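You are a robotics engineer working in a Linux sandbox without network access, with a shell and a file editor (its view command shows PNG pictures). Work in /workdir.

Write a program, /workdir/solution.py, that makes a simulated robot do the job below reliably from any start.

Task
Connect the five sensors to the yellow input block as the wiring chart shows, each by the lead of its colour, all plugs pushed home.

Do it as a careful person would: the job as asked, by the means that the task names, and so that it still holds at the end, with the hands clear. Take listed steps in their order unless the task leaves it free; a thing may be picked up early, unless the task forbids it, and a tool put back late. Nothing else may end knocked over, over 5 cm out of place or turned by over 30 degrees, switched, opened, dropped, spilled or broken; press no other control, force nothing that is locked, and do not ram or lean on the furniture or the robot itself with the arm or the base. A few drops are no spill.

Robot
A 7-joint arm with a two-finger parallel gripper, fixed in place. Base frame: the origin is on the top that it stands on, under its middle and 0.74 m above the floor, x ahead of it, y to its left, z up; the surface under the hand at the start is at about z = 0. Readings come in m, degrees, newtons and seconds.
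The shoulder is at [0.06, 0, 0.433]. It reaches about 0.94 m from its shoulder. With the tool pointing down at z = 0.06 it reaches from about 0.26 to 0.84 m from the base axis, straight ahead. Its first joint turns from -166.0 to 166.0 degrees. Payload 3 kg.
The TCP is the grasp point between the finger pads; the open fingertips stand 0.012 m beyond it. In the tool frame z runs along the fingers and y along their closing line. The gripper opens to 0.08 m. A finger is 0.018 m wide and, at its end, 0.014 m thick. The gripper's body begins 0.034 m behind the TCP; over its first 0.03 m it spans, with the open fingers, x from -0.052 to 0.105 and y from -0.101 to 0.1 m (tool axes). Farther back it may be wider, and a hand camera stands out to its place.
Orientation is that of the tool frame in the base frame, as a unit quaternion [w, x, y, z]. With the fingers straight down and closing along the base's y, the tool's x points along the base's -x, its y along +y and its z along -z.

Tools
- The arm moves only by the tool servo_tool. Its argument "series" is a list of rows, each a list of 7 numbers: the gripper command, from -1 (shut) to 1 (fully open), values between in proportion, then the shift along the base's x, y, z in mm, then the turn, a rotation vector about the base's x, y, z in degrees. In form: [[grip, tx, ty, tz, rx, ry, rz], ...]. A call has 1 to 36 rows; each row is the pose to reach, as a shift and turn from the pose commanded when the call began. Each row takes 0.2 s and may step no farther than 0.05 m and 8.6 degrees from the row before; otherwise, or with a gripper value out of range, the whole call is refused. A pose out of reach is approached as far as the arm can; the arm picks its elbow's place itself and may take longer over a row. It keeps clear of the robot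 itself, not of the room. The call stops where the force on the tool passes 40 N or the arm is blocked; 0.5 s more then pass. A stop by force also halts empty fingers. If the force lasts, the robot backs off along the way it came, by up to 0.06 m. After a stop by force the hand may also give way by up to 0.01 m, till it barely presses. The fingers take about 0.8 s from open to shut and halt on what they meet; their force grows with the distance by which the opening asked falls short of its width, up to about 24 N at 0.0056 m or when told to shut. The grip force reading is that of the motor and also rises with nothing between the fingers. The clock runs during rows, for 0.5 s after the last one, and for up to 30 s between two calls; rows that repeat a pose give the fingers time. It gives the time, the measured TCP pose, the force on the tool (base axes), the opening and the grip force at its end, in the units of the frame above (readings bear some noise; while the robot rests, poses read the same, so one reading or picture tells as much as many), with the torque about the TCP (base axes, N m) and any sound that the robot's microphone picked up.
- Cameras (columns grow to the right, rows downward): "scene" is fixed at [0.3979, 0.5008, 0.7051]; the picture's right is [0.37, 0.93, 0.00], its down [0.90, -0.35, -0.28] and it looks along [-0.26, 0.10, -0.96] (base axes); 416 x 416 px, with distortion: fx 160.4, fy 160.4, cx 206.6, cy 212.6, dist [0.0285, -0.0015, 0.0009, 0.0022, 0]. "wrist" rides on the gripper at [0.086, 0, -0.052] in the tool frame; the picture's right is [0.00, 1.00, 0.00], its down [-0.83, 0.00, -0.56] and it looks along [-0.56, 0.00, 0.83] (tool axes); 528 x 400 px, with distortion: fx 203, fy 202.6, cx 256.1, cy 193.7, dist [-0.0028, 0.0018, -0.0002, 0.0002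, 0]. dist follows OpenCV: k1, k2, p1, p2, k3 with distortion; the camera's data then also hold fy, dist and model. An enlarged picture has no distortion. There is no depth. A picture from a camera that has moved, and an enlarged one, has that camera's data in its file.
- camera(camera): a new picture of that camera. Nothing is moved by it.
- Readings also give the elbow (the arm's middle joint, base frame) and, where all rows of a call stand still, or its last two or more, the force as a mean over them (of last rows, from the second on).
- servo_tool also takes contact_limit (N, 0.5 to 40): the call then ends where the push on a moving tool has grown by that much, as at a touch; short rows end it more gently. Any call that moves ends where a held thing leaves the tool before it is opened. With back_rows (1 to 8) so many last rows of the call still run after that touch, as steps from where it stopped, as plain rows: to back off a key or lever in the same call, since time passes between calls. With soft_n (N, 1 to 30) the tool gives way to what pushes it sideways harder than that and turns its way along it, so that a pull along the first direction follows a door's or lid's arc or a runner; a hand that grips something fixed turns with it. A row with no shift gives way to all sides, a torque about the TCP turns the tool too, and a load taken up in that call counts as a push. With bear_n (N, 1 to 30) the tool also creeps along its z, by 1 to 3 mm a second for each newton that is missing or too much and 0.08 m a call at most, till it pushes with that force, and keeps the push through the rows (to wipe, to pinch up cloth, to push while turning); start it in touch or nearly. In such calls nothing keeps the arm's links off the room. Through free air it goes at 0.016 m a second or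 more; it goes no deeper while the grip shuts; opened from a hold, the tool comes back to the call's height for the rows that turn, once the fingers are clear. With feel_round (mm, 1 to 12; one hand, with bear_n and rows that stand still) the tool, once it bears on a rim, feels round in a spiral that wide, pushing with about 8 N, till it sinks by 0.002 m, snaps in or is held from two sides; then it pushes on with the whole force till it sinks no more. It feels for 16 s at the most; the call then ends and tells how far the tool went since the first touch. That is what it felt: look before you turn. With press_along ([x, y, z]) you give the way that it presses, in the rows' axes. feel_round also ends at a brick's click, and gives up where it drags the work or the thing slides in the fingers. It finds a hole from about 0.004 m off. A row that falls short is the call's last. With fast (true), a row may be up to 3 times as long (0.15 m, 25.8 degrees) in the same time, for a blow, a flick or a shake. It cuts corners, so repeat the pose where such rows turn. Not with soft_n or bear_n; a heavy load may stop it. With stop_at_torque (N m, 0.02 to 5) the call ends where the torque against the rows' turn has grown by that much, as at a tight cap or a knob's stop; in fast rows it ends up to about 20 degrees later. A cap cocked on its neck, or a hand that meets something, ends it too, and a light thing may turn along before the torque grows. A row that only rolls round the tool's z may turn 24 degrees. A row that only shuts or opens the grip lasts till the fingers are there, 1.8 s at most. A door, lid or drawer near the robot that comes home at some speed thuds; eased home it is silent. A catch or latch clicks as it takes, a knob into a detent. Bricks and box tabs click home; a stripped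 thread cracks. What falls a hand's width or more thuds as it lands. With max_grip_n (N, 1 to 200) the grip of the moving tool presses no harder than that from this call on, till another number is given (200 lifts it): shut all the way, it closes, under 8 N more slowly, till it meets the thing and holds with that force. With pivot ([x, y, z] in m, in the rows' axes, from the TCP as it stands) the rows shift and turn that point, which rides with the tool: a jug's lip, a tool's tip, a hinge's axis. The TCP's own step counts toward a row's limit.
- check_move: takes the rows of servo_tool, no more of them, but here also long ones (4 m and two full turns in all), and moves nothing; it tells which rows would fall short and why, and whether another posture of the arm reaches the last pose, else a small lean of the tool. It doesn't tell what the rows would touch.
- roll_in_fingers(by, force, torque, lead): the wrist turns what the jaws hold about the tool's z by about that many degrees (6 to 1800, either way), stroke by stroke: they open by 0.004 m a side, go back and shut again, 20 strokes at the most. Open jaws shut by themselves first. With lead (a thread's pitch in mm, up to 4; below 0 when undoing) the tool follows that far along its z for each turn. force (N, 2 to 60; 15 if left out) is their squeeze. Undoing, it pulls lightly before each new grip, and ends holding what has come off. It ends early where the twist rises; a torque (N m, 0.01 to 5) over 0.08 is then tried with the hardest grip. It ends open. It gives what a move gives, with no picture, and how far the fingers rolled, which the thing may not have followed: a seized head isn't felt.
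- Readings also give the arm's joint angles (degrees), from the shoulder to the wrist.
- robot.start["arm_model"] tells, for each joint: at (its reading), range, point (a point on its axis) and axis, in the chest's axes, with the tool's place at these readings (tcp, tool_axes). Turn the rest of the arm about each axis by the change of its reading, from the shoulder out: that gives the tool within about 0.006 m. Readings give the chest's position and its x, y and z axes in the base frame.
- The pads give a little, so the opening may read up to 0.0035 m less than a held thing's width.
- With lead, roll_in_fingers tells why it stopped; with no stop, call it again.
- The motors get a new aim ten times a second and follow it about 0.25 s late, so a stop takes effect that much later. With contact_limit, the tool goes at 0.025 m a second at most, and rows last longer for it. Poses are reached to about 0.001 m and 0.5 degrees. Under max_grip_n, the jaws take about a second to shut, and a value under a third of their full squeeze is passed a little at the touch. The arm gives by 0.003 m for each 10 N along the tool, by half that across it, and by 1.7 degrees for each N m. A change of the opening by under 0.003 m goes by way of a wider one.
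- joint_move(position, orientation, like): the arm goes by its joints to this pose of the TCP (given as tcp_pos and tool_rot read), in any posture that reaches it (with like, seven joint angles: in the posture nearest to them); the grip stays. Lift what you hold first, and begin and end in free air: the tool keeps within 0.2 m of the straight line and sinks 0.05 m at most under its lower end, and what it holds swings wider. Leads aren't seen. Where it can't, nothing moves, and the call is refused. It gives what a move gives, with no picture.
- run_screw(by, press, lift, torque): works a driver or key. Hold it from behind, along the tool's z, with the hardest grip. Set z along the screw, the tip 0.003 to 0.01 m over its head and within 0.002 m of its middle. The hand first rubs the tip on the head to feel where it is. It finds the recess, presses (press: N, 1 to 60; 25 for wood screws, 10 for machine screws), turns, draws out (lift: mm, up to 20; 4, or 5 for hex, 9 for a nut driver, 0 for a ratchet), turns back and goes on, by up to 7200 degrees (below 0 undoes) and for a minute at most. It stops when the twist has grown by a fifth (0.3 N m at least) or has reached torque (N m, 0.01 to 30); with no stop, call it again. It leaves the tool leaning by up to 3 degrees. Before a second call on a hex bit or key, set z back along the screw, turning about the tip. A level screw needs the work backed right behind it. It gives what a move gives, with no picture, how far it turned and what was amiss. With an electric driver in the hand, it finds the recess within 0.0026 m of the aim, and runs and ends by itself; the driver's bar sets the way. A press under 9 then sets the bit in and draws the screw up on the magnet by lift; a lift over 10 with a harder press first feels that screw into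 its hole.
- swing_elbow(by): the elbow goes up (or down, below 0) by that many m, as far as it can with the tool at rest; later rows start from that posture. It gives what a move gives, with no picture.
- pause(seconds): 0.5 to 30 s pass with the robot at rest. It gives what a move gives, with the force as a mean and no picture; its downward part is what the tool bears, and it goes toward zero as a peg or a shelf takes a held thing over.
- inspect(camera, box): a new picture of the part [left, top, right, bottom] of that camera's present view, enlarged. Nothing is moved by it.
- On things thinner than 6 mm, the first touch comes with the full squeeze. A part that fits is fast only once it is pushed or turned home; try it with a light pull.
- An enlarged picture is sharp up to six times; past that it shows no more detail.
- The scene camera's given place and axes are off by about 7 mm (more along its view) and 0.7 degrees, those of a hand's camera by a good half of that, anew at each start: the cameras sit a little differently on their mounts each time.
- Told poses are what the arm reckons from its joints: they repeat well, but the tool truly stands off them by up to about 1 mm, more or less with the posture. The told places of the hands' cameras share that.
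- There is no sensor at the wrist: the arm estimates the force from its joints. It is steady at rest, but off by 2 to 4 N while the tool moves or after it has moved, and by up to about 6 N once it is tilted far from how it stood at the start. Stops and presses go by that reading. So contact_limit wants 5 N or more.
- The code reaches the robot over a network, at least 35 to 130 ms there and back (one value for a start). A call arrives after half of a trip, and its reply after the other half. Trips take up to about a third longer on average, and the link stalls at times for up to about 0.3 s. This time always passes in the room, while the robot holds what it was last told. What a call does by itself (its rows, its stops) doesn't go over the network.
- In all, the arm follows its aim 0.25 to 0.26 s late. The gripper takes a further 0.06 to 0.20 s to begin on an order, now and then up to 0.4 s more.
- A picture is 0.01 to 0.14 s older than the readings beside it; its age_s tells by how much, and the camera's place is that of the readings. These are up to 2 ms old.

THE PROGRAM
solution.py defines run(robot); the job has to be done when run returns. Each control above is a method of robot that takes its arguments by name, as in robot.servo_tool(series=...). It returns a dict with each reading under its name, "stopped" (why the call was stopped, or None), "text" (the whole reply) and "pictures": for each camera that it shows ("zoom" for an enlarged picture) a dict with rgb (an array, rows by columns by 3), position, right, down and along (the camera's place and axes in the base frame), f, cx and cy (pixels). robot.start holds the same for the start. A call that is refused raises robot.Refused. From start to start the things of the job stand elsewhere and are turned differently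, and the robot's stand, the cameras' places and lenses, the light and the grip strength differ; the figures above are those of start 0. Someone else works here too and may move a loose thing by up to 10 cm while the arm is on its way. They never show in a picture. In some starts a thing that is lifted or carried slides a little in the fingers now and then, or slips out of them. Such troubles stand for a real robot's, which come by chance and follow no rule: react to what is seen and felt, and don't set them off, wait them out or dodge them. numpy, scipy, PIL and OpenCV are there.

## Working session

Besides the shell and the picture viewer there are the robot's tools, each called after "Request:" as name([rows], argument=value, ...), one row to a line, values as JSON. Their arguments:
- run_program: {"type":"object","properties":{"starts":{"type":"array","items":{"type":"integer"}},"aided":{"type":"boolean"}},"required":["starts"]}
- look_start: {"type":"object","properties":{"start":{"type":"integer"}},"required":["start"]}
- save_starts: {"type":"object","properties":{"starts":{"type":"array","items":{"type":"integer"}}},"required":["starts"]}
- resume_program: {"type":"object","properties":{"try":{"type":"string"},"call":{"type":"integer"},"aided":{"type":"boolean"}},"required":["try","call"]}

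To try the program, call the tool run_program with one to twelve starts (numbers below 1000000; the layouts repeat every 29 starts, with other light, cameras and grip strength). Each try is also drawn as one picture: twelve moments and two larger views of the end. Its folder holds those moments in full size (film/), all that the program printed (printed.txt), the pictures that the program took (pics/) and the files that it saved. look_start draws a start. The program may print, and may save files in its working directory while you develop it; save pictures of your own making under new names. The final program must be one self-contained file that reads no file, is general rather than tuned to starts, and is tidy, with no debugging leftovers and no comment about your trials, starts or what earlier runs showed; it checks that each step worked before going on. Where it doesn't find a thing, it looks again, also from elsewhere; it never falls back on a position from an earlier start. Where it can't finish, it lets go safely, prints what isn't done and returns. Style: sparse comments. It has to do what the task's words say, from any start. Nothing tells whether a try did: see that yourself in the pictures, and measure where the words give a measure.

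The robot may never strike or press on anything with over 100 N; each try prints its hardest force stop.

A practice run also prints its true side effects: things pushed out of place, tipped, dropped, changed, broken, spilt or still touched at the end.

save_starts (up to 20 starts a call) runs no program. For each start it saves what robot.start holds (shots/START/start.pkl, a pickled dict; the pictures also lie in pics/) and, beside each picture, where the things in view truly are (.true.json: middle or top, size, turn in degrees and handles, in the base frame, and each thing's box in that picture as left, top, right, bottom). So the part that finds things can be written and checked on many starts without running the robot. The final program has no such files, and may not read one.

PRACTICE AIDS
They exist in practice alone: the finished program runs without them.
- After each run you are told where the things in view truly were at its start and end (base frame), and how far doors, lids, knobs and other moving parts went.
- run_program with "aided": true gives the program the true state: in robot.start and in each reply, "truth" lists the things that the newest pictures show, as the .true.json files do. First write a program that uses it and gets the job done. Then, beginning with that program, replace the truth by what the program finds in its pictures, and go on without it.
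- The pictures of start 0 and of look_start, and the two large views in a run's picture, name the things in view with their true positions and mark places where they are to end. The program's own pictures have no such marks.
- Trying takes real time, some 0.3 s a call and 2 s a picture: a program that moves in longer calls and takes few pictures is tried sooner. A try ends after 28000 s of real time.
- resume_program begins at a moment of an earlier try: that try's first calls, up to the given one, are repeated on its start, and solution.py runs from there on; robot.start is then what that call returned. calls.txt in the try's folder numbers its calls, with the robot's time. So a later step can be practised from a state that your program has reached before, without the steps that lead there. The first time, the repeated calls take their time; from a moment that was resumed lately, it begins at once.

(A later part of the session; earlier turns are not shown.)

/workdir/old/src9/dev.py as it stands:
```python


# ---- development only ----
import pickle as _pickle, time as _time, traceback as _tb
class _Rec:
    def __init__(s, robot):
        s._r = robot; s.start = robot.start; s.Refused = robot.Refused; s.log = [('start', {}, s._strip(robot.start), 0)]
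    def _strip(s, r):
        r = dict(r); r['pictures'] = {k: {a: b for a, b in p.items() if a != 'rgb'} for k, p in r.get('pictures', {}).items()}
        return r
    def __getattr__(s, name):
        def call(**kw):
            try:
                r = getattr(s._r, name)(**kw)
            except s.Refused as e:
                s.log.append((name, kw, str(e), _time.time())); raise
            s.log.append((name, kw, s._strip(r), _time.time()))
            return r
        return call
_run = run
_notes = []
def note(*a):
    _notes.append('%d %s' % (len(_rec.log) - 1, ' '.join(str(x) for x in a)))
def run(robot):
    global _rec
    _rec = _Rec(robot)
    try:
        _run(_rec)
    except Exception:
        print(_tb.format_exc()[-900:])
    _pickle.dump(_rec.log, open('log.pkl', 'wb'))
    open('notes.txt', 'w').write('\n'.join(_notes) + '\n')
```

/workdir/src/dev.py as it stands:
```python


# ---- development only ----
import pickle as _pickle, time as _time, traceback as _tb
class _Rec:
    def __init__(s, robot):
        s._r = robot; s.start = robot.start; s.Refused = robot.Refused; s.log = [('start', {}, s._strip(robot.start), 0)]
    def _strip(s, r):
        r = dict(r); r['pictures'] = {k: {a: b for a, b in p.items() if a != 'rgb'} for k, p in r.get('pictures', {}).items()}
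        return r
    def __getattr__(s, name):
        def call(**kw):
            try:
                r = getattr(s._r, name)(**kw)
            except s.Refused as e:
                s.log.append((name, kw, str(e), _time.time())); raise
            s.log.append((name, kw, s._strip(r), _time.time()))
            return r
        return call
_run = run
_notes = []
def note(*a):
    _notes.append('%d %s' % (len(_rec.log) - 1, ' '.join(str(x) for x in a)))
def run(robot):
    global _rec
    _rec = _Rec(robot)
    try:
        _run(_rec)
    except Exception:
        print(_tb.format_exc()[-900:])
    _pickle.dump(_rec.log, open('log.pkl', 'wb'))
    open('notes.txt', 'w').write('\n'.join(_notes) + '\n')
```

View /workdir/tmp/a.png

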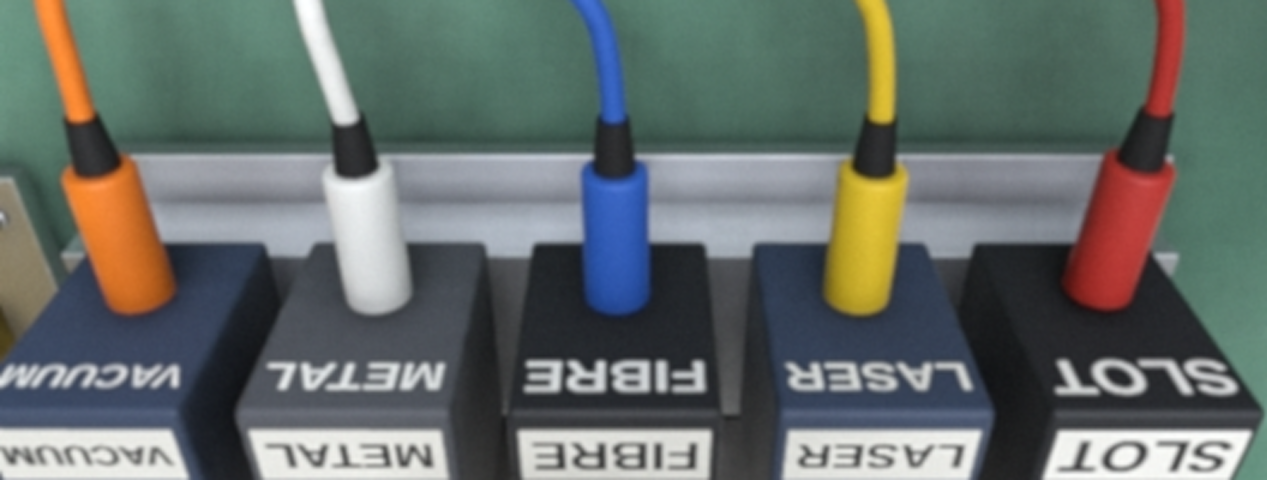

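```bash
cd /workdir && wc -l src/* && cat src/f_job.py
```

```text
  271 src/a_base.py
  203 src/b_rig.py
  119 src/c_chart.py
  255 src/d_leads.py
   32 src/dev.py
  181 src/e_grasp.py
  615 src/f_job.py
    9 src/z_collect.py
 1685 total
HANGING_Z = 0.47  # of the TCP, for a lead held by one plug to hang clear of the bench
HANGING_BACK = 0.035
TRAILING_Z = 0.026
PLUG_WIDTHS, CABLE_WIDTHS = (0.0092, 0.0122), (0.0008, 0.0048)  # as the gripper reads them
VIEWPOINTS = ((0.0, 0.18), (0.07, 0.22), (-0.05, 0.15))


@dataclass
class Lead:
    colour: str
    sockets: tuple  # the sensor's and the input's
    seated: list
    loose: list = field(default_factory=list)
    path: np.ndarray = None

    @property
    def open(self):
        return [socket for socket in self.sockets if socket not in self.seated]


@dataclass
class Hold:
    middle: np.ndarray  # of the held plug's body, in the tool's frame
    level: float  # the tool's tilt at which the plug lies level

    @property
    def tilt(self):
        return float(np.clip(self.level, -5, 20))


@dataclass
class Shift:
    """A move of a lead by its cable."""
    merit: float
    grasp: Grasp
    to: np.ndarray
    lift: float = 0.0  # high enough to carry the plug; zero to trail it over the bench
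    ahead: np.ndarray = None  # toward that plug


class Scene:
    """The leads as one look from above shows them, and what can be done with them."""

    def __init__(self, plan, wiring, us):
        self.plan, self.us = plan, us
        self.leads = [Lead(colour, sockets, [k for k in sockets if plan.seated(us[k], colour) > 0.25])
                      for colour, sockets in wiring.items()]
        self.unfinished = [lead for lead in self.leads if lead.open]
        self.plugged = [us[k] for lead in self.leads for k in lead.seated]
        for lead in self.unfinished:
            self.find(lead)
        self.loops = plan.overhead([lead.colour for lead in self.leads if not lead.open])
        self.enclosed = np.flip(np.logical_or.accumulate(np.flip(self.loops, 0), 0), 0)
        plan.avoid(self.loops)

    def find(self, lead):
        plan = self.plan
        hidden = plan.points[..., 1] < 0
        for k in lead.seated:
            hidden |= plan.shadow(self.us[k] + np.array([-0.012, 0.012]), (0, 0.036), (0.038, 0.052))
        lead.loose = plan.plugs(lead.colour, len(lead.open), hidden)
        ends = [plug.tail for plug in lead.loose] + [plan.apparent((self.us[k], 0.038, SOCKET_Z)) for k in lead.seated]
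        for number, plug in enumerate(lead.loose):
            plug.path = plan.trace(lead.colour, plug.tail, plug.angle + 180, ends[1 - number] if len(ends) > 1 else None)
        if lead.loose:
            lead.path = lead.loose[0].path
        else:
            lead.path = plan.trace(lead.colour, ends[0], 180)[::-1] if ends else plan.trace_anywhere(lead.colour)

    def fenced(self, ats):
        """Which places have a plugged-in cable between them and the bench's edge."""
        return self.plan.at(self.enclosed, ats) > 0.5

    def crossing(self, plug, leads):
        """Where one of these leads first lies over this plug's cable, near enough to be lifted with it; or None."""
        others = self.plan.showing([lead.colour for lead in leads if lead.colour != plug.colour])
        points = ndimage.zoom(plug.path[:52], (5, 1), order=1)
        return next(iter(points[self.plan.at(others, points) > 0.5]), None)

    def hook(self, plug):
        return self.crossing(plug, self.unfinished)

    def patience(self, plug):
        """How many setbacks to bear before lifting a lead from among the plugged-in cables by this plug."""
        fenced = self.fenced(np.vstack([plug.at, plug.path[:40]]))
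        under = self.crossing(plug, [lead for lead in self.leads if not lead.open]) is not None
        return (0, 1.5, 5)[int(fenced[0]) + int(fenced.any() and under)]

    def rooms_without(self, colour, path, plugs):
        """Distances to solid things and to anything, once this cable and these plugs are gone."""
        plan = self.plan
        gone = plan.stroke(path, 0.011)
        for plug in plugs:
            gone |= plan.stroke([plug.at + plug.ahead * 0.02, plug.tail], 0.021)
        gone &= ~plan.others(colour)
        return plan.distances(plan.solid & ~gone), plan.distances(plan.taken & ~gone)

    def comfort(self, ats, angles):
        """Zero where a lying plug can well be taken; below zero near the rig, the edge and the arm's limits."""
        radius, outward = self.plan.polar(ats)
        twist = np.abs(wrap(angles - outward - 45))
        nearest = 0.065 + 0.09 * np.abs(np.sin(np.radians(angles))) + 0.05 * (np.abs(wrap(angles)) > 120)
        outside = (np.maximum(nearest - ats[:, 1], 0) + 2 * np.maximum(ats[:, 1] - self.plan.edge + 0.08, 0)
                   + np.maximum(0.285 - radius, 0) + np.maximum(radius - 0.70, 0))
        return -250 * outside - np.maximum(twist - 125, 0) / 6 - 8 * self.fenced(ats)

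    def prospect(self, rooms, ats, angles):
        """How good it is for a plug to come to lie in each of these poses."""
        zone = placed(patch((-0.022, 0.026), (-0.026, 0.026), 0.004), ats, angles)
        merit = self.comfort(ats, angles)
        for room, weight in zip(rooms, (0.65, 0.35)):
            free = self.plan.at(room, zone)
            merit += weight * (np.minimum(free.min(-1), 0.016) * 500 + np.minimum(free, 0.01).mean(-1) * 600)
        return merit

    def sag(self, lead):
        """How far out a lead's loop will reach once it is plugged in."""
        return np.sqrt(max(CABLE_LENGTH ** 2 - np.ptp(self.us[list(lead.sockets)]) ** 2, 0)) / 2

    def landing(self, lead, side):
        """For a lead that curls to this side: (merit, the socket to begin with, where to set the other plug down)."""
        solid, taken = self.rooms_without(lead.colour, lead.path, lead.loose)
        offsets = patch((0.17, 0.28), (0.15, 0.225), 0.005)
        reach = np.hypot(offsets[:, 0], offsets[:, 1] - BODY_LENGTH - BOOT_LENGTH)
        options = []
        for socket, way in itertools.product(lead.sockets, (side,) if side else (1, -1)):
            ats = offsets * (way, 1) + (self.us[socket], 0)
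            merit = np.minimum(self.plan.at(solid, ats), 0.07) * 100 + np.minimum(self.plan.at(taken, ats), 0.04) * 50
            merit += self.comfort(ats, np.full(len(ats), -90.0 * way))
            merit -= np.abs(reach - 0.275) * 35 + np.abs(ats[:, 1] - 0.19) * 12
            if (socket == lead.sockets[0]) != (way > 0):
                merit -= (self.sag(lead) / 0.1) ** 3  # the loop ends up twisted
            options.append((merit.max(), socket, ats[merit.argmax()] + (way * (BODY_LENGTH / 2 + PIN_LENGTH), 0)))
        return max(options, key=lambda option: option[0])

    def shifts(self, lead, path, plugs):
        """Ways to bring the plug at the start of a path into the open by its cable."""
        plan = self.plan
        near, whole = self.rooms_without(lead.colour, path[:27], plugs[:1]), self.rooms_without(lead.colour, path, plugs)
        over = plan.at(plan.others(lead.colour), path) > 0.5
        ends = [(plug.at, plug.angle) for plug in plugs]
        for end in (path[:4], path[:-5:-1])[len(ends):2 - len(lead.seated)]:
            angle = angle_of(end[0] - end[-1])
            ends.append((end[0] + pointing(angle) * 0.024, angle))
        pinned = self.fenced(np.array([at for at, _ in ends])).any() or (bool(plugs) and is_covered(plan, plugs[0]))
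        joined = len(ends) == 2 and np.linalg.norm(ends[0][0] - ends[1][0]) < 0.032
        found = []
        for grasp in cable_grasps(plan, lead.colour, path, self.plugged):
            length = grasp.index * STEP
            if length > 0.2 or grasp.index % 2:
                continue
            ahead = pointing(angle_of(path[grasp.index - 2] - path[grasp.index + 2]))
            alone = (np.linalg.norm(path[grasp.index + 12:] - grasp.at, axis=1) > 0.012).all()
            for carried in (False, True)[:1 + (length < 0.155 and alone and not pinned and not over[:grasp.index].any())]:
                distances, sides = np.array(list(itertools.product(
                    np.arange(0.03, 0.2, 0.015), np.arange(-180, 180, 20) if carried else np.arange(-60, 61, 15)))).T
                tos = grasp.at + distances[:, None] * pointing(angle_of(grasp.at - ends[0][0]) + sides)
                if carried:
                    ats = tos + ahead * (length + 0.02)
                    merit = self.prospect(near, ats, np.full(len(ats), angle_of(ahead))) - distances * 15 - length * 25
                    if len(ends) == 2:
                        merit -= 6 * (np.sin(np.radians(sides)) * handedness(path) > 0.1)
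                        merit -= 60 * np.maximum(distances - 0.09, 0)
                else:
                    both = len(ends) == 2 and length > 0.09
                    merits, risk = [], 0
                    for at, angle in ends if both else ends[:1]:
                        ats = trailed(at, grasp.at, tos)
                        angles = angle + wrap(angle_of(ats - tos) - angle_of(at - grasp.at))
                        merits.append(self.prospect(whole if both else near, ats, angles))
                        risk += 500 * np.maximum(ats[:, 1] - plan.edge + 0.06, 0)
                    merit = 0.75 * np.max(merits, 0) + 0.25 * np.min(merits, 0) - risk
                    merit -= distances * (15 + 30 * np.abs(np.sin(np.radians(sides)))) + 9 * (joined and not pinned)
                    merit -= abs(length - CABLE_LENGTH / 2) * 30 if both else length * 30 + 2 + 2 * (len(ends) == 2)
                lift = (length + 0.04) * carried
                for anchor in [(self.us[socket], 0.05) for socket in lead.seated]:
                    slack = max(CABLE_LENGTH - length - 0.05, np.linalg.norm(grasp.at - anchor))
                    for ats in (grasp.at + ahead * lift * 0.4, tos + ahead * lift * 0.4, tos):
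                        merit -= 100 * (np.hypot(np.linalg.norm(ats - anchor, axis=-1), lift) > slack + 0.001)
                radius, radii = plan.polar(grasp.at)[0], plan.polar(tos)[0]
                merit += grasp.merit - 40 * (tos[:, 1] < 0.1) - 150 * max(NEAR_BASE + 0.02 - radius, 0)
                merit -= 40 * (radii < NEAR_BASE + 0.02 + 0.04 * carried)
                found.append(Shift(merit.max(), grasp, tos[merit.argmax()], lift, ahead))
        return found

    def all_shifts(self, lead):
        ways = [(plug.path, [plug] + [p for p in lead.loose if p is not plug]) for plug in lead.loose] or [(lead.path, [])]
        if len(ways) < len(lead.open):
            ways.append((lead.path[::-1], []))
        return [shift for path, plugs in ways if len(path) > 5
                for shift in self.shifts(lead, path, plugs) if shift.merit > -30]

    def choices(self, setbacks, balks):
        """What can be done, best first: (merit, lead, plug, its grasps, socket, spot), with no plug for a shift."""
        plan, found = self.plan, []
        for lead in self.unfinished:
            if lead.path is None:
                continue
            covers = ndimage.label(plan.at(plan.others(lead.colour), lead.path) > 0.5)[1]
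            cramped = plan.polar(lead.path)[0].max() < NEAR_BASE + 0.01  # hard to draw out once a loop hangs over it
            rank = 25 * len(lead.seated) - 2 * setbacks[lead.colour] - 110 * self.sag(lead) - 1.5 * covers + 10 * cramped
            found.append((rank + 2, lead, None, None, None, None))
            for plug in lead.loose:
                grasps = plug_grasps(plan, plug, self.plugged)
                if not grasps or (not lead.seated and setbacks[lead.colour] < self.patience(plug)):
                    continue
                merit, socket, spot = (9, lead.open[0], None) if lead.seated else self.landing(lead, handedness(plug.path))
                merit += rank + 0.3 * grasps[0].merit + 15 * max(0.15 - plug.at[1], 0) - 3 * (self.hook(plug) is not None)
                merit = max(merit, rank + 2.1) if balks[lead.colour] < 2 else rank + merit / 100
                found.append((merit, lead, plug, grasps, socket, spot))
        return sorted(found, key=lambda choice: -choice[0])


class Job:
    def __init__(self, arm):
        self.arm, self.eye = arm, Eye(arm)
        self.rig = survey(arm, self.eye)
        self.frame = self.rig.frame
        self.wiring = learn_wiring(arm, self.eye, self.rig)
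        self.us = self.frame.local(self.rig.sockets)[:, 0]
        self.scene, self.left, self.pressed = None, set(range(10)), set()
        self.setbacks = dict.fromkeys(COLOURS, 0.0)
        self.balks = dict.fromkeys(COLOURS, 0)  # failures in a row since the lead was last moved
        self.random = np.random.default_rng(0)

    def place(self, u, d, z, angle=0.0, tilt=0.0, roll=0.0):
        return self.frame.point(u, d, z), (self.frame.yaw + angle, tilt, roll)

    def rise(self, z):
        """The place straight above the tool, at least this high."""
        return np.array([*self.arm.aim[:2], max(z, self.arm.aim[2])]), None

    def turn(self):
        """How far the wrist has to turn back for the hand to face the rig."""
        return self.arm.angles[0] - self.arm.branch(self.frame.yaw, self.arm.aim)

    def withdraw(self):
        """Rise clear of everything, into a posture from which the arm can go anywhere."""
        u, d, z = self.frame.local(self.arm.aim)
        if z < 0.2:
            self.arm.follow([self.rise(0.09), (off_base(self.frame.point(u, max(d, 0.14), 0.15)), None)])
        self.arm.unwind()

    def look(self, viewpoint):
        frame = self.frame
        self.withdraw()
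        self.arm.travel(self.eye.tool_place(frame.point(*viewpoint, 0.385), (frame.yaw, -20, 0)), opening=0.03, hold=1)
        views = [self.eye.look(frame.box(us, ds, (0,)))
                 for us in ((-0.40, 0.02), (-0.02, 0.40)) for ds in ((-0.09, 0.19), (0.15, 0.42))]
        self.scene = Scene(Plan(views, frame, self.eye.gain, (-0.44, 0.46), (-0.12, 0.44)), self.wiring, self.us)
        note('look', [(l.colour[0], l.seated, [(*np.round(p.at * 1000).astype(int).tolist(), round(p.angle)) for p in l.loose]) for l in self.scene.unfinished])

    def approach(self, grasp):
        u, d, z = grasp.tcp()
        position, angles = self.place(u, d, 0.075, grasp.angle, min(grasp.tilt, 0), grasp.roll)
        return [(off_base(position + UP * 0.04), angles), (position, angles),
                *(self.place(u, d, z + height, grasp.angle, grasp.tilt, grasp.roll) for height in (0.012, 0))]

    def reachable(self, options, way_of, grasp_of=lambda option: option):
        """The first of these options whose way the arm can go."""
        failed = []
        for option in options:
            grasp = grasp_of(option)
            if len(failed) == 10:
                break
            if any(np.linalg.norm(grasp.at - f.at) < 0.02 and abs(wrap(grasp.angle - f.angle)) < 9
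                   and (grasp.tilt, grasp.roll) == (f.tilt, f.roll) for f in failed):
                continue
            if self.arm.reaches(way_of(option)):
< truncated lines 280-338 >
...fts)]

    def move_lead(self, lead, shift):
        """Take a cable and carry that point of it elsewhere."""
        grasp = shift.grasp
        note('drag', lead.colour, 'index', grasp.index, np.round(grasp.at * 1000), round(grasp.angle), 'to', np.round(shift.to * 1000), 'lift', round(shift.lift, 3), 'merit', round(shift.merit, 1))
        close = self.hover(grasp)
        if close is None:
            return
        between = placed(patch((-0.009, 0.009), (-grasp.opening / 2, grasp.opening / 2)), grasp.at, grasp.angle)
        own = close.at(close.mask(lead.colour), between)
        if own.sum() < 30 or close.at(close.others(lead.colour), between).sum() > 3:
            note('cable not there', own.sum())
            return
        left = pointing(grasp.angle + 90)
        grasp.at = grasp.at + left * ((own @ between / own.sum() - grasp.at) @ left)
        if self.close_on(grasp, CABLE_WIDTHS):
            if not self.arm.follow([self.rise(TRAILING_Z)] + self.way_of(shift), step=0.015):
                note('drag short', self.arm.reply['stopped'])
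                self.arm.move(self.arm.aim * (1, 1, 0) + UP * 0.035, step=0.015, contact_limit=7, pressing=True)
            self.let_go(0.03)

    def draw_out(self, lead):
        """Move a lead whose plugs cannot be taken; tells whether the arm set out."""
        doubt = 0.6 * self.setbacks[lead.colour]
        shifts = sorted(self.scene.all_shifts(lead), key=lambda shift: self.random.normal(-shift.merit, doubt))
        shift = self.reachable(shifts, lambda shift: self.approach(shift.grasp) + self.way_of(shift),
                               lambda shift: shift.grasp)
        if shift is not None:
            self.move_lead(lead, shift)
        return shift is not None

    def pick(self, plug, grasp):
        """Take a plug; gives how it is held and the grasp, or None."""
        arm = self.arm
        note('pick', plug.colour, np.round(plug.at * 1000), round(plug.angle), 'turn', round(grasp.angle - plug.angle), 'gap', grasp.gap, 'tilt', grasp.tilt, 'roll', grasp.roll)
        close = self.hover(grasp, to_lift=True)
        if close is None:
            return None
        seen = [p for p in close.plugs(plug.colour, 2)
                if np.linalg.norm(p.at - plug.at) < 0.009 and abs(wrap(p.angle - plug.angle)) < 15]
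        if not seen:
            note('plug not there')
            return None
        left = pointing(plug.angle + 90)
        note('close', np.round((seen[0].at - plug.at) @ np.array([plug.ahead, left]).T * 1000, 1), round(seen[0].angle - plug.angle, 1), round(seen[0].score, 2))
        plug = Plug(plug.colour, plug.at + left * ((seen[0].at - plug.at) @ left), seen[0].angle)
        grasp = self.reachable(plug_grasps(close, plug, self.scene.plugged), lambda grasp: self.approach(grasp)[1:])
        if grasp is None:
            note('no room from close')
            return None
        note('regrasp turn', round(grasp.angle - plug.angle), 'gap', grasp.gap, 'tilt', grasp.tilt, 'roll', grasp.roll)
        if not self.close_on(grasp, PLUG_WIDTHS):
            return None
        middle = self.frame.point(*(grasp.at - pointing(grasp.angle) * grasp.shift), BODY_RADIUS)
        return Hold(arm.rotation.inv().apply(middle - arm.tcp) * (1, 0, 1), grasp.tilt), grasp

    def seen_hold(self, hold):
        """The hold corrected by a look at the plug between the fingers."""
        arm = self.arm
        middle = arm.tcp + arm.rotation.apply(hold.middle)
        view = self.eye.look(middle + self.frame.box((-0.012, 0.012), (-0.012, 0.012), (-0.03, 0.02)) - self.frame.origin)
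        rise, pitch, score = pose_in_hand(view, middle, heading(arm.angles[0]))
        note('inhand', round(rise * 1000, 1), round(pitch, 1), round(score, 2))
        if score < 1.8 or (abs(rise) < 0.0015 and abs(pitch) < 5):
            return hold
        return Hold(hold.middle + arm.rotation.inv().apply(UP * rise), arm.angles[1] - pitch)

    def before(self, socket, hold, gap, roll, up=0.0):
        """The place at which the held plug's body is this far from home, with its pin on the socket's axis."""
        angles = (self.frame.yaw, hold.tilt, roll)
        droop = np.sin(np.radians(hold.level - hold.tilt)) * (BODY_LENGTH / 2 + PIN_LENGTH)
        droop *= np.clip(gap / PIN_LENGTH, 0, 1)
        middle = self.rig.sockets[socket] + self.frame.axes[1] * (BODY_LENGTH / 2 + gap) + UP * (up + droop)
        return middle - attitude(*angles).apply(hold.middle), angles

    def lay_out(self, plug, grasp, socket, spot):
        """Lift a lead off the bench by this plug, set its other plug down and lay the cable toward the socket."""
        arm = self.arm

        def over(at, z, angle=0.0):
            return self.place(*(at + pointing(angle) * HANGING_BACK), z, angle, grasp.tilt)

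        nearest = 0.22 if self.scene.fenced(plug.path[-8:]).any() else 0.14
        end = np.array([plug.path[-1, 0], np.clip(plug.path[-1, 1], nearest, self.scene.plan.edge - 0.07)])
        below, top, hook = end, HANGING_Z, self.scene.hook(plug)
        if hook is not None:  # pull along the bench and inward, so that the hooked lead cannot topple over its edge
            ends = np.array([(hook[0] + aside, 0.09) for aside in (0.3, 0.26, 0.22, -0.3, -0.26, -0.22, 0.18, -0.18, 0.1)])
            end = ends[np.argmax(np.abs(self.scene.plan.polar(ends)[0] - 0.5) < 0.17)]
            below, top = np.array([0.7 * end[0] + 0.3 * hook[0], 0.15]), HANGING_Z + 0.05
            note('hooked', np.round(hook * 1000))
        corner = np.array([0.85 * self.us[socket] + 0.15 * spot[0], spot[1]])
        note('hang', np.round(end * 1000), 'spot', np.round(spot * 1000), 'socket', socket, 'side', handedness(plug.path))
        (u, d, _), turn = self.frame.local(arm.aim), self.turn()
        if not arm.follow([self.rise(0.05), (off_base(self.frame.point(u, max(d, 0.1), 0.14)), None)], step=0.025):
            return False
        arm.unwind()
        return (arm.travel(over(below, HANGING_Z - 0.11, turn / 2), step=0.025)
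                and arm.travel(over(end, top, turn / 2), step=0.012)
                and arm.travel(over(spot, HANGING_Z), step=0.016, hold=4)
                and self.holds(PLUG_WIDTHS)
                and arm.travel(over(spot, HANGING_Z - 0.075), step=0.015)
                and arm.travel(over(corner, 0.17), step=0.02))

    def bring(self, socket, hold, gap):
        """Go down in front of a socket, rolling the hand where the arm needs it; gives that roll, or None."""
        arm = self.arm
        for rolls in ((0, 12, -12), (0, 12, -12, 17, -17, 22, -22)):
            for roll in rolls:
                way = [self.before(socket, hold, gap + back, roll, up) for back, up in ((0.022, 0.06), (0, 0.03), (0, 0))]
                if arm.reaches(way + [self.before(socket, hold, -0.008, roll)]):
                    note('carry to', socket, 'roll', roll)
                    return roll if arm.follow(way, step=0.025, hold=1) else None
            note('no roll reaches')
            if not (arm.travel(self.before(socket, hold, 0.09, 0, 0.1), step=0.025) and arm.repose(arm.aim, arm.angles)):
                break
        return None

    def press(self, force, rows, **options):
        inward = [float(c) for c in heading(self.frame.yaw)]
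        self.arm.move(self.arm.aim, hold=rows, bear_n=force, press_along=inward, pressing=True, **options)

    def push_home(self, socket, hold, roll):
        """Push the held plug in; tells whether it is in the socket, and whether it snapped home."""
        arm = self.arm
        ready, entry, home = (self.before(socket, hold, gap, roll) for gap in (0.018, PIN_LENGTH, 0))
        miss = np.clip(ready[0] - arm.tcp, -0.003, 0.003)

        def to_go():
            return (arm.tcp - home[0]) @ self.frame.axes[1] if self.holds(PLUG_WIDTHS) else np.inf

        def snapped():
            return any('snap' in sound for sound in arm.sounds)

        arm.sounds.clear()
        arm.follow([(position + miss, angles) for position, angles in (entry, home)],
                   step=0.005, contact_limit=14, pressing=True)
        note('pushed', arm.sounds, np.round((arm.tcp - home[0]) @ self.frame.axes.T * 1000, 1), arm.force, arm.opening)
        if 0.006 < to_go() < np.inf:
            self.press(22, 3, feel_round=5)
            note('felt', arm.sounds, np.round((arm.tcp - home[0]) @ self.frame.axes.T * 1000, 1), arm.force, arm.opening)
        if to_go() < 0.007 or snapped():
            self.press(24, 5)
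            note('bore', arm.sounds, np.round((arm.tcp - home[0]) @ self.frame.axes.T * 1000, 1), arm.force, arm.opening)
            self.press(3, 3)
        if snapped() or to_go() < 0.002:
            return True, snapped()
        arm.move(*ready, step=0.006)
        return False, False

    def press_again(self, socket):
        """Take hold of a plug that stands in its socket and push it on."""
        note('press again', socket)
        hold = Hold(np.array([-0.003, 0, 0.008]), 0)
        self.arm.set_opening(0.02)
        if self.bring(socket, hold, 0.003) is not None:
            self.arm.set_opening(0)
            if self.holds(PLUG_WIDTHS):
                self.press(24, 5)
                note('bore again', self.arm.sounds)
                self.press(3, 3)
                self.pressed.add(socket)
        self.let_go(0.02, 0.005)

    def connect(self, lead, plug, grasp, socket, spot):
        """Carry a plug to its socket and push it home."""
        arm = self.arm
        taken = self.pick(plug, grasp)
        if taken is None:
            return False
        hold, grasp = taken
        if lead.seated:
            start = grasp.tcp()[:2]
            midway = start + (np.array([self.us[socket], 0.05]) - start) * 0.25
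            carried = (arm.move(*self.rise(0.045), step=0.015)
                       and arm.travel(self.place(*midway, 0.11, self.turn() * 0.8, grasp.tilt), step=0.025))
        else:
            carried = self.lay_out(plug, grasp, socket, spot)
        roll = self.bring(socket, hold, 0.018) if carried and self.holds(PLUG_WIDTHS) else None
        for attempt in range(3):
            if roll is None or not self.holds(PLUG_WIDTHS):
                break
            if attempt:
                hold = self.seen_hold(hold)
                arm.move(*self.before(socket, hold, 0.018, roll, 0.004 * (attempt - 1)), hold=1)
            inside, snapped = self.push_home(socket, hold, roll)
            if inside:
                self.let_go(0.02, 0.005)
                if not snapped:
                    self.press_again(socket)
                return True
        note('failed', arm.reply['stopped'], arm.opening)
        if arm.opening > 0.002:
            self.put_back(grasp)
        return False

    def put_back(self, grasp):
        position, angles = self.approach(grasp)[2]
        self.arm.follow([self.rise(0.10), (position + UP * 0.075, angles), (position, angles)], step=0.025)
        self.let_go(0.03)

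    def step(self):
        """Do the best thing that can be done; tells whether there was any."""
        choices = self.scene.choices(self.setbacks, self.balks)
        note('choices', [(round(c[0], 1), c[1].colour[0], c[2] is not None) for c in choices[:6]])
        for _, lead, plug, grasps, socket, spot in choices:
            if plug is None:
                if self.draw_out(lead):
                    self.setbacks[lead.colour] += 0.5
                    self.balks[lead.colour] = 0
                    return True
                continue
            grasp = self.reachable(grasps, self.approach)
            if grasp is not None:
                failed = not self.connect(lead, plug, grasp, socket, spot)
                self.setbacks[lead.colour] += failed
                self.balks[lead.colour] = self.balks[lead.colour] + 1 if failed else 0
                return True
        return False

    def standing_out(self):
        """The sockets whose plugs are not quite home, as seen from close above each row."""
        frame, offsets = self.frame, []
        for row in (self.rig.sockets[:5], self.rig.sockets[5:]):
            middle = frame.local(row[2])[0]
            self.arm.travel(self.eye.tool_place(frame.point(middle, 0.12, 0.2), (frame.yaw, 0, 0)), hold=1)
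            view = self.eye.look(frame.box((middle - 0.105, middle + 0.105), (0.01, 0.045), (SOCKET_Z,)))
            found = np.array([stand_off(view, frame, socket) for socket in row])
            note('gaps', np.round(found[:, 0] * 1000, 1), 'skew', np.round(found[:, 1] * 1000, 1))
            offsets += list(found - np.clip(np.median(found, axis=0), -0.001, 0.001))
        # Seen from above, a plug that droops seems to stand out; one that has been pressed on is allowed that.
        return {socket for socket, (gap, skew) in enumerate(offsets)
                if max(gap / 0.0012, abs(skew) / 0.002) > 1 + (socket in self.pressed)}

    def work(self):
        """Look and act in turn till all plugs are home or nothing more can be done."""
        idle = checks = 0
        for _ in range(70):
            self.look(VIEWPOINTS[idle])
            self.left = {socket for lead in self.scene.unfinished for socket in lead.open}
            if self.left:
                if sum(self.setbacks.values()) > 22:
                    return
                idle = 0 if self.step() else idle + 1
                if idle == len(VIEWPOINTS):
                    return
                continue
            self.left = self.standing_out()
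            if not self.left or checks == 2:
                return
            checks += 1
            for socket in self.left:
                self.press_again(socket)

    def retire(self):
        """Set down whatever is held, and take the hand away."""
        arm = self.arm
        if arm.grip == -1 and arm.opening > CABLE_WIDTHS[0]:
            u, d, z = self.frame.local(arm.aim)
            if d < 0.025 and z < 0.07:
                self.let_go(0.02, 0.005)
            else:
                self.put_back(Grasp(np.array([np.clip(u, -0.1, 0.2), 0.2]), 0, 0.03, 0))
        self.withdraw()
        arm.travel(self.place(0, 0.16, 0.3), opening=0.08)

    def report(self):
        for colour, sockets in self.wiring.items():
            for socket in sorted(self.left.intersection(sockets)):
                where = f'sensor {socket + 1} from the left' if socket < 5 else f'input {socket - 4} from the left'
                print(f'Not done: the {colour} lead is not home in {where}.')
        if not self.left:
            print('All five leads are connected and all ten plugs are home.')


def run(robot):
    try:
        job = Job(Arm(robot))
    except (Stuck, robot.Refused) as trouble:
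        print(f'Not done: no lead is connected, as {trouble}.')
        return
    try:
        job.work()
    except (robot.Refused, ValueError, IndexError) as trouble:
        print(f'The work was broken off: {trouble}')
    job.retire()
    job.report()
    note('setbacks', list(job.setbacks.values()))
```

```bash
cd /workdir && sed -n 275,342p src/f_job.py; cat src/a_base.py
```

```text
        """Go over a grasp and see the spot from close by."""
        arm, way = self.arm, self.approach(grasp)[:2]
        if not arm.follow(way, opening=grasp.opening, hold=1):
            return None
        if to_lift and arm.flipped:  # near the base the wrist may turn over, and then the hand cannot rise far
            self.withdraw()
            note('flipped', arm.flipped)
            if arm.flipped or not (arm.repose(*way[1]) and arm.move(*way[1], hold=1)):
                return None
        u, d = grasp.at
        corners = placed(patch((-0.05, 0.035), (-0.055, 0.055), 0.1), grasp.at, grasp.angle)
        view = self.eye.look(self.frame.point(*corners.T, 0))
        close = Plan([view], self.frame, self.eye.gain, (u - 0.07, u + 0.07), (d - 0.07, d + 0.07), 0.0005)
        close.avoid(self.scene.plan.at(self.scene.loops, close.points) > 0.9)
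        return close

    def holds(self, widths):
        return widths[0] < self.arm.opening < widths[1]

    def close_on(self, grasp, widths):
        """Lower the fingers and shut them; tells whether they hold something of such a width."""
        arm = self.arm
        _, above, near, (down, angles) = self.approach(grasp)
        if arm.follow([above, near], opening=grasp.opening, step=0.02):
            resting, miss = arm.force[2], np.clip(arm.aim - arm.tcp, -0.002, 0.002) * (1, 1, 0)
            arm.follow([(down + miss + UP * height, angles) for height in (0.007, 0.004, 0.002, 0.001, 0)],
                       contact_limit=7, pressing=True)
            for _ in range(2):  # the joints' friction leaves the hand a little short of its aim
                short = arm.tcp[2] - down[2]
                if short > 0.0008 and arm.force[2] - resting < 4 and not arm.reply['stopped']:
                    note('short', round(short * 1000, 1), 'F', round(arm.force[2] - resting, 1))
                    arm.move(arm.aim - UP * short * 0.8, contact_limit=7, pressing=True)
            note('down', round((arm.tcp[2] - down[2]) * 1000, 1), 'F', round(arm.force[2] - resting, 1))
            if arm.tcp[2] - down[2] < 0.0013 and arm.force[2] - resting < 6:
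                arm.set_opening(0)
                note('closed', arm.opening)
                if self.holds(widths):
                    return True
        note('not grasped', arm.opening, round((arm.tcp[2] - down[2]) * 1000, 1))
        self.let_go(grasp.opening)
        return False

    def let_go(self, opening, back=0.0):
        """Open, rise a little, this far back from the rig, and open wide so that nothing stays between the fingers."""
        arm = self.arm
        arm.set_opening(opening)
        arm.follow([(arm.aim + self.frame.axes[1] * back + UP * z, None) for z in (0.004, 0.022)], step=0.011)
        arm.set_opening(0.045)

    def way_of(self, shift):
        grasp = shift.grasp
        ats = [grasp.at + shift.ahead * shift.lift * 0.4, shift.to + shift.ahead * shift.lift * 0.4, shift.to]
        lifts = (shift.lift, shift.lift, 0)
        return [self.place(*at, TRAILING_Z + lift, grasp.angle, grasp.tilt) for at, lift in zip(ats, lifts)]

    def move_lead(self, lead, shift):
        """Take a cable and carry that point of it elsewhere."""
        grasp = shift.grasp
        note('drag', lead.colour, 'index', grasp.index, np.round(grasp.at * 1000), round(grasp.angle), 'to', np.round(shift.to * 1000), 'lift', round(shift.lift, 3), 'merit', round(shift.merit, 1))
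        close = self.hover(grasp)
        if close is None:
            return
        between = placed(patch((-0.009, 0.009), (-grasp.opening / 2, grasp.opening / 2)), grasp.at, grasp.angle)
        own = close.at(close.mask(lead.colour), between)
        if own.sum() < 30 or close.at(close.others(lead.colour), between).sum() > 3:
            note('cable not there', own.sum())
            return
        left = pointing(grasp.angle + 90)
"""Wire five sensors to an input block as the chart behind them shows."""
import itertools
from dataclasses import dataclass, field

import cv2
import numpy as np
from scipy import ndimage
from scipy.optimize import least_squares, linear_sum_assignment, minimize
from scipy.spatial.transform import Rotation

UP = np.array([0.0, 0.0, 1.0])
SHOULDER = np.array([0.06, 0.0])

# Sizes of the parts, in m.
BLOCK = (0.182, 0.050, 0.075)
SOCKET_Z = 0.045
SENSOR_PITCH, INPUT_PITCH = 0.045, 0.035
BODY_LENGTH, BODY_RADIUS = 0.028, 0.006
PIN_LENGTH, BOOT_LENGTH = 0.010, 0.010
CABLE_LENGTH, CABLE_RADIUS = 0.375, 0.002
RIG_SPAN = (-0.255, 0.215)
STEP = 0.005

COLOURS = ('red', 'orange', 'yellow', 'blue', 'white')
HUES = {'red': (-18, 13.5), 'orange': (13.5, 42), 'yellow': (42, 72), 'blue': (203, 245)}


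class Stuck(Exception):
    """The job cannot go on."""


def heading(yaw):
    return np.array([np.cos(np.radians(yaw)), np.sin(np.radians(yaw)), 0.0])


def bearing(vector):
    return float(np.degrees(np.arctan2(vector[1], vector[0])))


def wrap(angle):
    return (angle + 180.0) % 360.0 - 180.0


def attitude(yaw, tilt=0.0, roll=0.0):
    """Fingers down, the camera facing along yaw; tilt leans the hand back, roll to its right."""
    return Rotation.from_euler('ZXY', [yaw, roll, -tilt], degrees=True) * Rotation.from_quat([0, 1, 0, 0])


def off_base(position, radius=0.35):
    """The nearest position at this height that the elbow can well fold to."""
    least = np.sqrt(max(radius ** 2 - (1.2 * (position[2] - 0.23)) ** 2, 0))
    offset = position[:2] - SHOULDER
    return np.array([*(SHOULDER + offset * max(1.0, least / np.linalg.norm(offset))), position[2]])


def told_rotation(reply):
    w, x, y, z = reply['tool_rot']
    return Rotation.from_quat([x, y, z, w])


class Arm:
    """Moves the tool to places given as a position and (yaw, tilt, roll)."""

    def __init__(self, robot):
        self.robot = robot
        self.grip = 1.0
        self.angles = np.zeros(3)
        self.sounds = []
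        self._read(robot.start)
        self._adopt()

    def _read(self, reply):
        self.reply = reply
        self.tcp = np.array(reply['tcp_pos'], float)
        self.rotation = told_rotation(reply)
        self.opening = reply['opening']
        self.force = np.array(reply['contact_force'], float)
        if reply.get('heard'):
            self.sounds.append(str(reply['heard']))

    def _adopt(self):
        """Take the measured pose as the commanded one."""
        yaw, roll, tilt = (self.rotation * Rotation.from_quat([0, 1, 0, 0]).inv()).as_euler('ZXY', degrees=True)
        self.aim = self.tcp.copy()
        self.angles = np.array([self.branch(yaw, self.tcp), -tilt, roll])

    @staticmethod
    def branch(yaw, position):
        """The equal yaw that lies in the wrist's range at this position."""
        middle = bearing(position[:2] - SHOULDER) + 45.0
        return middle + wrap(yaw - middle)

    def _poses(self, places, step, turn=7.3):
        here, angles, poses = self.aim, self.angles, []
        for position, wanted in places:
            position = np.array(position, float)
            target = angles if wanted is None else np.array([self.branch(wanted[0], position), *wanted[1:]], float)
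            count = int(max(1, np.ceil(np.linalg.norm(position - here) / step),
                            np.ceil(np.linalg.norm(target - angles) / turn)))
            poses += [(here + (position - here) * k / count, angles + (target - angles) * k / count)
                      for k in range(1, count + 1)]
            here, angles = position, target
        return poses

    def _rows(self, poses):
        back = attitude(*self.angles).inv()
        return [[self.grip, *map(float, (p - self.aim) * 1000),
                 *map(float, (attitude(*a) * back).as_rotvec(degrees=True))] for p, a in poses]

    def follow(self, places, step=0.045, opening=None, hold=0, pressing=False, **options):
        """Go through the places; tells whether the last was reached without a stop."""
        if opening is not None:
            self.grip = float(np.clip(opening / 0.04 - 1, -1, 1))
        poses = self._poses(places, step)
        poses += poses[-1:] * hold
        while poses:
            count = 1
            while count < min(36, len(poses)) and np.linalg.norm(poses[count][1] - self.angles) < 160:
                count += 1
            part, poses = poses[:count], poses[count:]
            self._read(self.robot.servo_tool(series=self._rows(part), **options))
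            self.aim, self.angles = part[-1]
            off = np.linalg.norm(self.tcp - self.aim)
            askew = np.degrees((self.rotation * attitude(*self.angles).inv()).magnitude())
            short = 'out of reach' in self.reply['text'] or (not pressing and (off > 0.006 or askew > 4))
            if self.reply['stopped'] or short or 'bear_n' in options:
                self._adopt()
                return not (self.reply['stopped'] or short)
        return True

    def move(self, position, angles=None, **options):
        return self.follow([(position, angles)], **options)

    def set_opening(self, opening):
        self.move(self.aim, opening=opening, pressing=True)

    def reaches(self, places):
        poses = self._poses(places, step=0.5, turn=60.0)
        return 'fall short' not in self.robot.check_move(series=self._rows(poses))['text']

    def repose(self, position, angles):
        """Go to a place by the joints, with the elbow up and the wrist unwound."""
        azimuth = bearing(np.array(position[:2]) - SHOULDER)
        like = [azimuth, 10, 0, 140, 0, 30, azimuth - self.branch(angles[0], np.array(position))]
        x, y, z, w = attitude(*angles).as_quat()
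        try:
            self._read(self.robot.joint_move(position=[float(c) for c in position],
                                             orientation=[float(c) for c in (w, x, y, z)],
                                             like=[float(c) for c in like]))
        except self.robot.Refused:
            return False
        self._adopt()
        return not self.reply['stopped']

    @property
    def flipped(self):
        return abs(self.reply['joint angles'][4]) > 90

    def raise_elbow(self):
        """Keep the elbow from wandering sideways, toward the wall."""
        if abs(self.reply['joint angles'][2]) > 22:
            self._read(self.robot.swing_elbow(by=0.15))
            self._adopt()

    def unwind(self):
        """Leave a posture with the elbow swung round or the wrist flipped; the tool must be in free air."""
        self.raise_elbow()
        joints = self.reply['joint angles']
        if abs(joints[2]) > 40 or abs(joints[4]) > 75 or joints[5] < -15:
            note('unwind', np.round(joints))
            if not self.repose(self.aim, self.angles):
                note('unwind farther')
                self.repose(off_base(self.aim + UP * 0.04, 0.43), self.angles)
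            self.raise_elbow()

    def travel(self, place, **options):
        """Go to a place in free air, by the joints where a straight move falls short."""
        place = off_base(place[0]), place[1]
        if self.move(*place, **options):
            self.raise_elbow()
            return True
        note('travel short', self.reply['stopped'], np.round(self.reply['joint angles']))
        return not self.reply['stopped'] and self.repose(*place)


def camera_axes(picture):
    return np.array([picture[name] for name in ('right', 'down', 'along')], float)


class View:
    """A picture without distortion, and the camera's pose corrected by the mount's error."""

    def __init__(self, picture, position, mount_error):
        self.rgb = np.ascontiguousarray(picture['rgb'])
        self.told = position, camera_axes(picture)
        self.f, self.centre = picture['f'], np.array([picture['cx'], picture['cy']])
        self.correct(mount_error)

    def correct(self, error):
        position, axes = self.told
        self.position = position + error[:3] @ axes
        self.axes = Rotation.from_rotvec(error[3:]).as_matrix() @ axes

    def project(self, points):
        local = (np.asarray(points) - self.position) @ self.axes.T
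        return self.centre + self.f * local[..., :2] / np.maximum(local[..., 2:], 1e-3)

    def rays(self, pixels):
        flat = (np.asarray(pixels, float) - self.centre) / self.f
        return np.concatenate([flat, np.ones_like(flat[..., :1])], -1) @ self.axes

    def on_plane(self, pixels, normal, point):
        rays = self.rays(pixels)
        return self.position + rays * (((point - self.position) @ normal) / (rays @ normal))[..., None]

    def sample(self, points):
        """Colours at a grid of points, and which of them are in the picture."""
        pixels = self.project(points).astype(np.float32)
        height, width = self.rgb.shape[:2]
        seen = (pixels >= 0).all(-1) & (pixels[..., 0] <= width - 1) & (pixels[..., 1] <= height - 1)
        pixels = np.clip(pixels, -2, 4000)
        colours = cv2.remap(self.rgb, pixels[..., 0], pixels[..., 1], cv2.INTER_LINEAR, borderMode=cv2.BORDER_REPLICATE)
        return colours.astype(np.float32) / 255, seen


class Eye:
    """The wrist camera."""

    def __init__(self, arm):
        self.arm = arm
        picture = arm.robot.start['pictures']['wrist']
        self.size = np.array(picture['rgb'].shape[1::-1])
        self.f, self.centre = picture['f'], np.array([picture['cx'], picture['cy']])
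        self.mount = arm.rotation.inv().apply(np.array(picture['position']) - arm.tcp)
        self.axes = arm.rotation.inv().apply(camera_axes(picture))
        self.error = np.zeros(6)
        self.gain = np.ones(3, np.float32)

    def tool_place(self, camera, angles):
        """Where the TCP must be for the camera to be at this point."""
        return np.array(camera) - attitude(*angles).apply(self.mount), angles

    def look(self, points=None):
        """A picture enlarged to hold these points, or the whole view."""
        low, high = np.zeros(2), self.size.astype(float)
        if points is not None:
            local = (self.arm.rotation.inv().apply(np.reshape(points, (-1, 3)) - self.arm.tcp) - self.mount) @ self.axes.T
            pixels = np.clip(self.centre + self.f * local[:, :2] / np.maximum(local[:, 2:], 1e-3), low, high)
            half = self.size * max((np.ptp(pixels, axis=0) / self.size).max(), 1 / 6) / 2
            middle = np.clip((pixels.min(0) + pixels.max(0)) / 2, half, self.size - half)
            low, high = middle - half, middle + half
        box = [int(round(c)) for c in (*low, *high)]
        picture = self.arm.robot.inspect(camera='wrist', box=box)['pictures']['zoom']
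        return View(picture, self.arm.tcp + self.axes @ self.mount @ camera_axes(picture), self.error)


def to_hsv(rgb):
    hsv = cv2.cvtColor(np.clip(rgb, 0, None).astype(np.float32), cv2.COLOR_RGB2HSV)
    return np.where(hsv[..., 0] > 320, hsv[..., 0] - 360, hsv[..., 0]), hsv[..., 1], hsv[..., 2]


def has_hue(rgb, colour, saturation=0.42):
    hue, sat, value = to_hsv(rgb)
    return (hue >= HUES[colour][0]) & (hue < HUES[colour][1]) & (sat > saturation) & (value > 0.2)


def is_green(rgb):
    hue, sat, value = to_hsv(rgb)
    return (hue > 105) & (hue < 190) & (sat > 0.12) & (value > 0.12)
```

```bash
cd /workdir && ls; ls tries 2>/dev/null | tail -5; cat final.sh build.sh nt.sh; grep -n "def stand_off" -A32 src/*.py
```

```text
__pycache__
build.sh
calls.py
chartmove.py
draw.py
explib.py
final.sh
lk.py
looks.py
nt.sh
old
pics
replay.py
res.py
runs
sheet.py
shots
solution.py
src
start0
tmp
top.py
tri.py
#!/bin/bash
cd /workdir
cat src/[a-h]_*.py | grep -v -E '^\s*note\(' | python3 -c "import sys; print(sys.stdin.read().rstrip())" > solution.py
python3 -m py_compile solution.py
#!/bin/bash
cd /workdir
cat src/[a-h]_*.py ${1:-} src/dev.py > solution.py
#!/bin/bash
# compact notes: ./nt.sh RUN [width]
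sed -E 's/np\.float(64|32)//g; s/([0-9]\.[0-9]{1,4})[0-9]+/\1/g; s/[(),'"'"']//g; s/ +/ /g; s/\. / /g; s/\.\]/]/g; s/ tilt 0$//; s/ \[\] \[/ [/g' runs/$1/notes.txt | grep -v -E "^[0-9]+ (down|closed|miss|eased|close|merit|choices|carry|pushed \[ ?-?0|bore \[snap|unwind)|^stop" | cut -c1-${2:-150}
src/e_grasp.py:166:def stand_off(view, frame, socket):
src/e_grasp.py-167-    """How far the dark boot of the plug in this socket is from where it belongs: outward, and to the side."""
src/e_grasp.py-168-    toward = (view.position - socket) @ frame.axes.T * (1, 0, 1)
src/e_grasp.py-169-    toward /= np.linalg.norm(toward)
src/e_grasp.py-170-    shifts, band = np.arange(-0.008, 0.010, 0.0001)[:, None, None], np.linspace(-0.001, 0.001, 5)[:, None]
src/e_grasp.py-171-    outward, across = np.array([0, 1, 0]), np.cross(toward, (0, 1, 0))
src/e_grasp.py-172-
src/e_grasp.py-173-    def light(points):
src/e_grasp.py-174-        points = BODY_LENGTH * outward + 0.004 * toward + points
src/e_grasp.py-175-        return np.log(view.sample(socket + points @ frame.axes)[0].mean(1).max(-1) + 0.05)
src/e_grasp.py-176-
src/e_grasp.py-177-    gap = shifts[ndimage.gaussian_filter1d(light(shifts * outward + band * across), 4, order=1).argmin()].item()
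src/e_grasp.py-178-    skew = shifts[ndimage.uniform_filter1d(light(shifts * across + (band + gap + 0.003) * outward), 70).argmin()].item()
src/e_grasp.py-179-    return gap, skew
src/e_grasp.py-180-
src/e_grasp.py-181-
```

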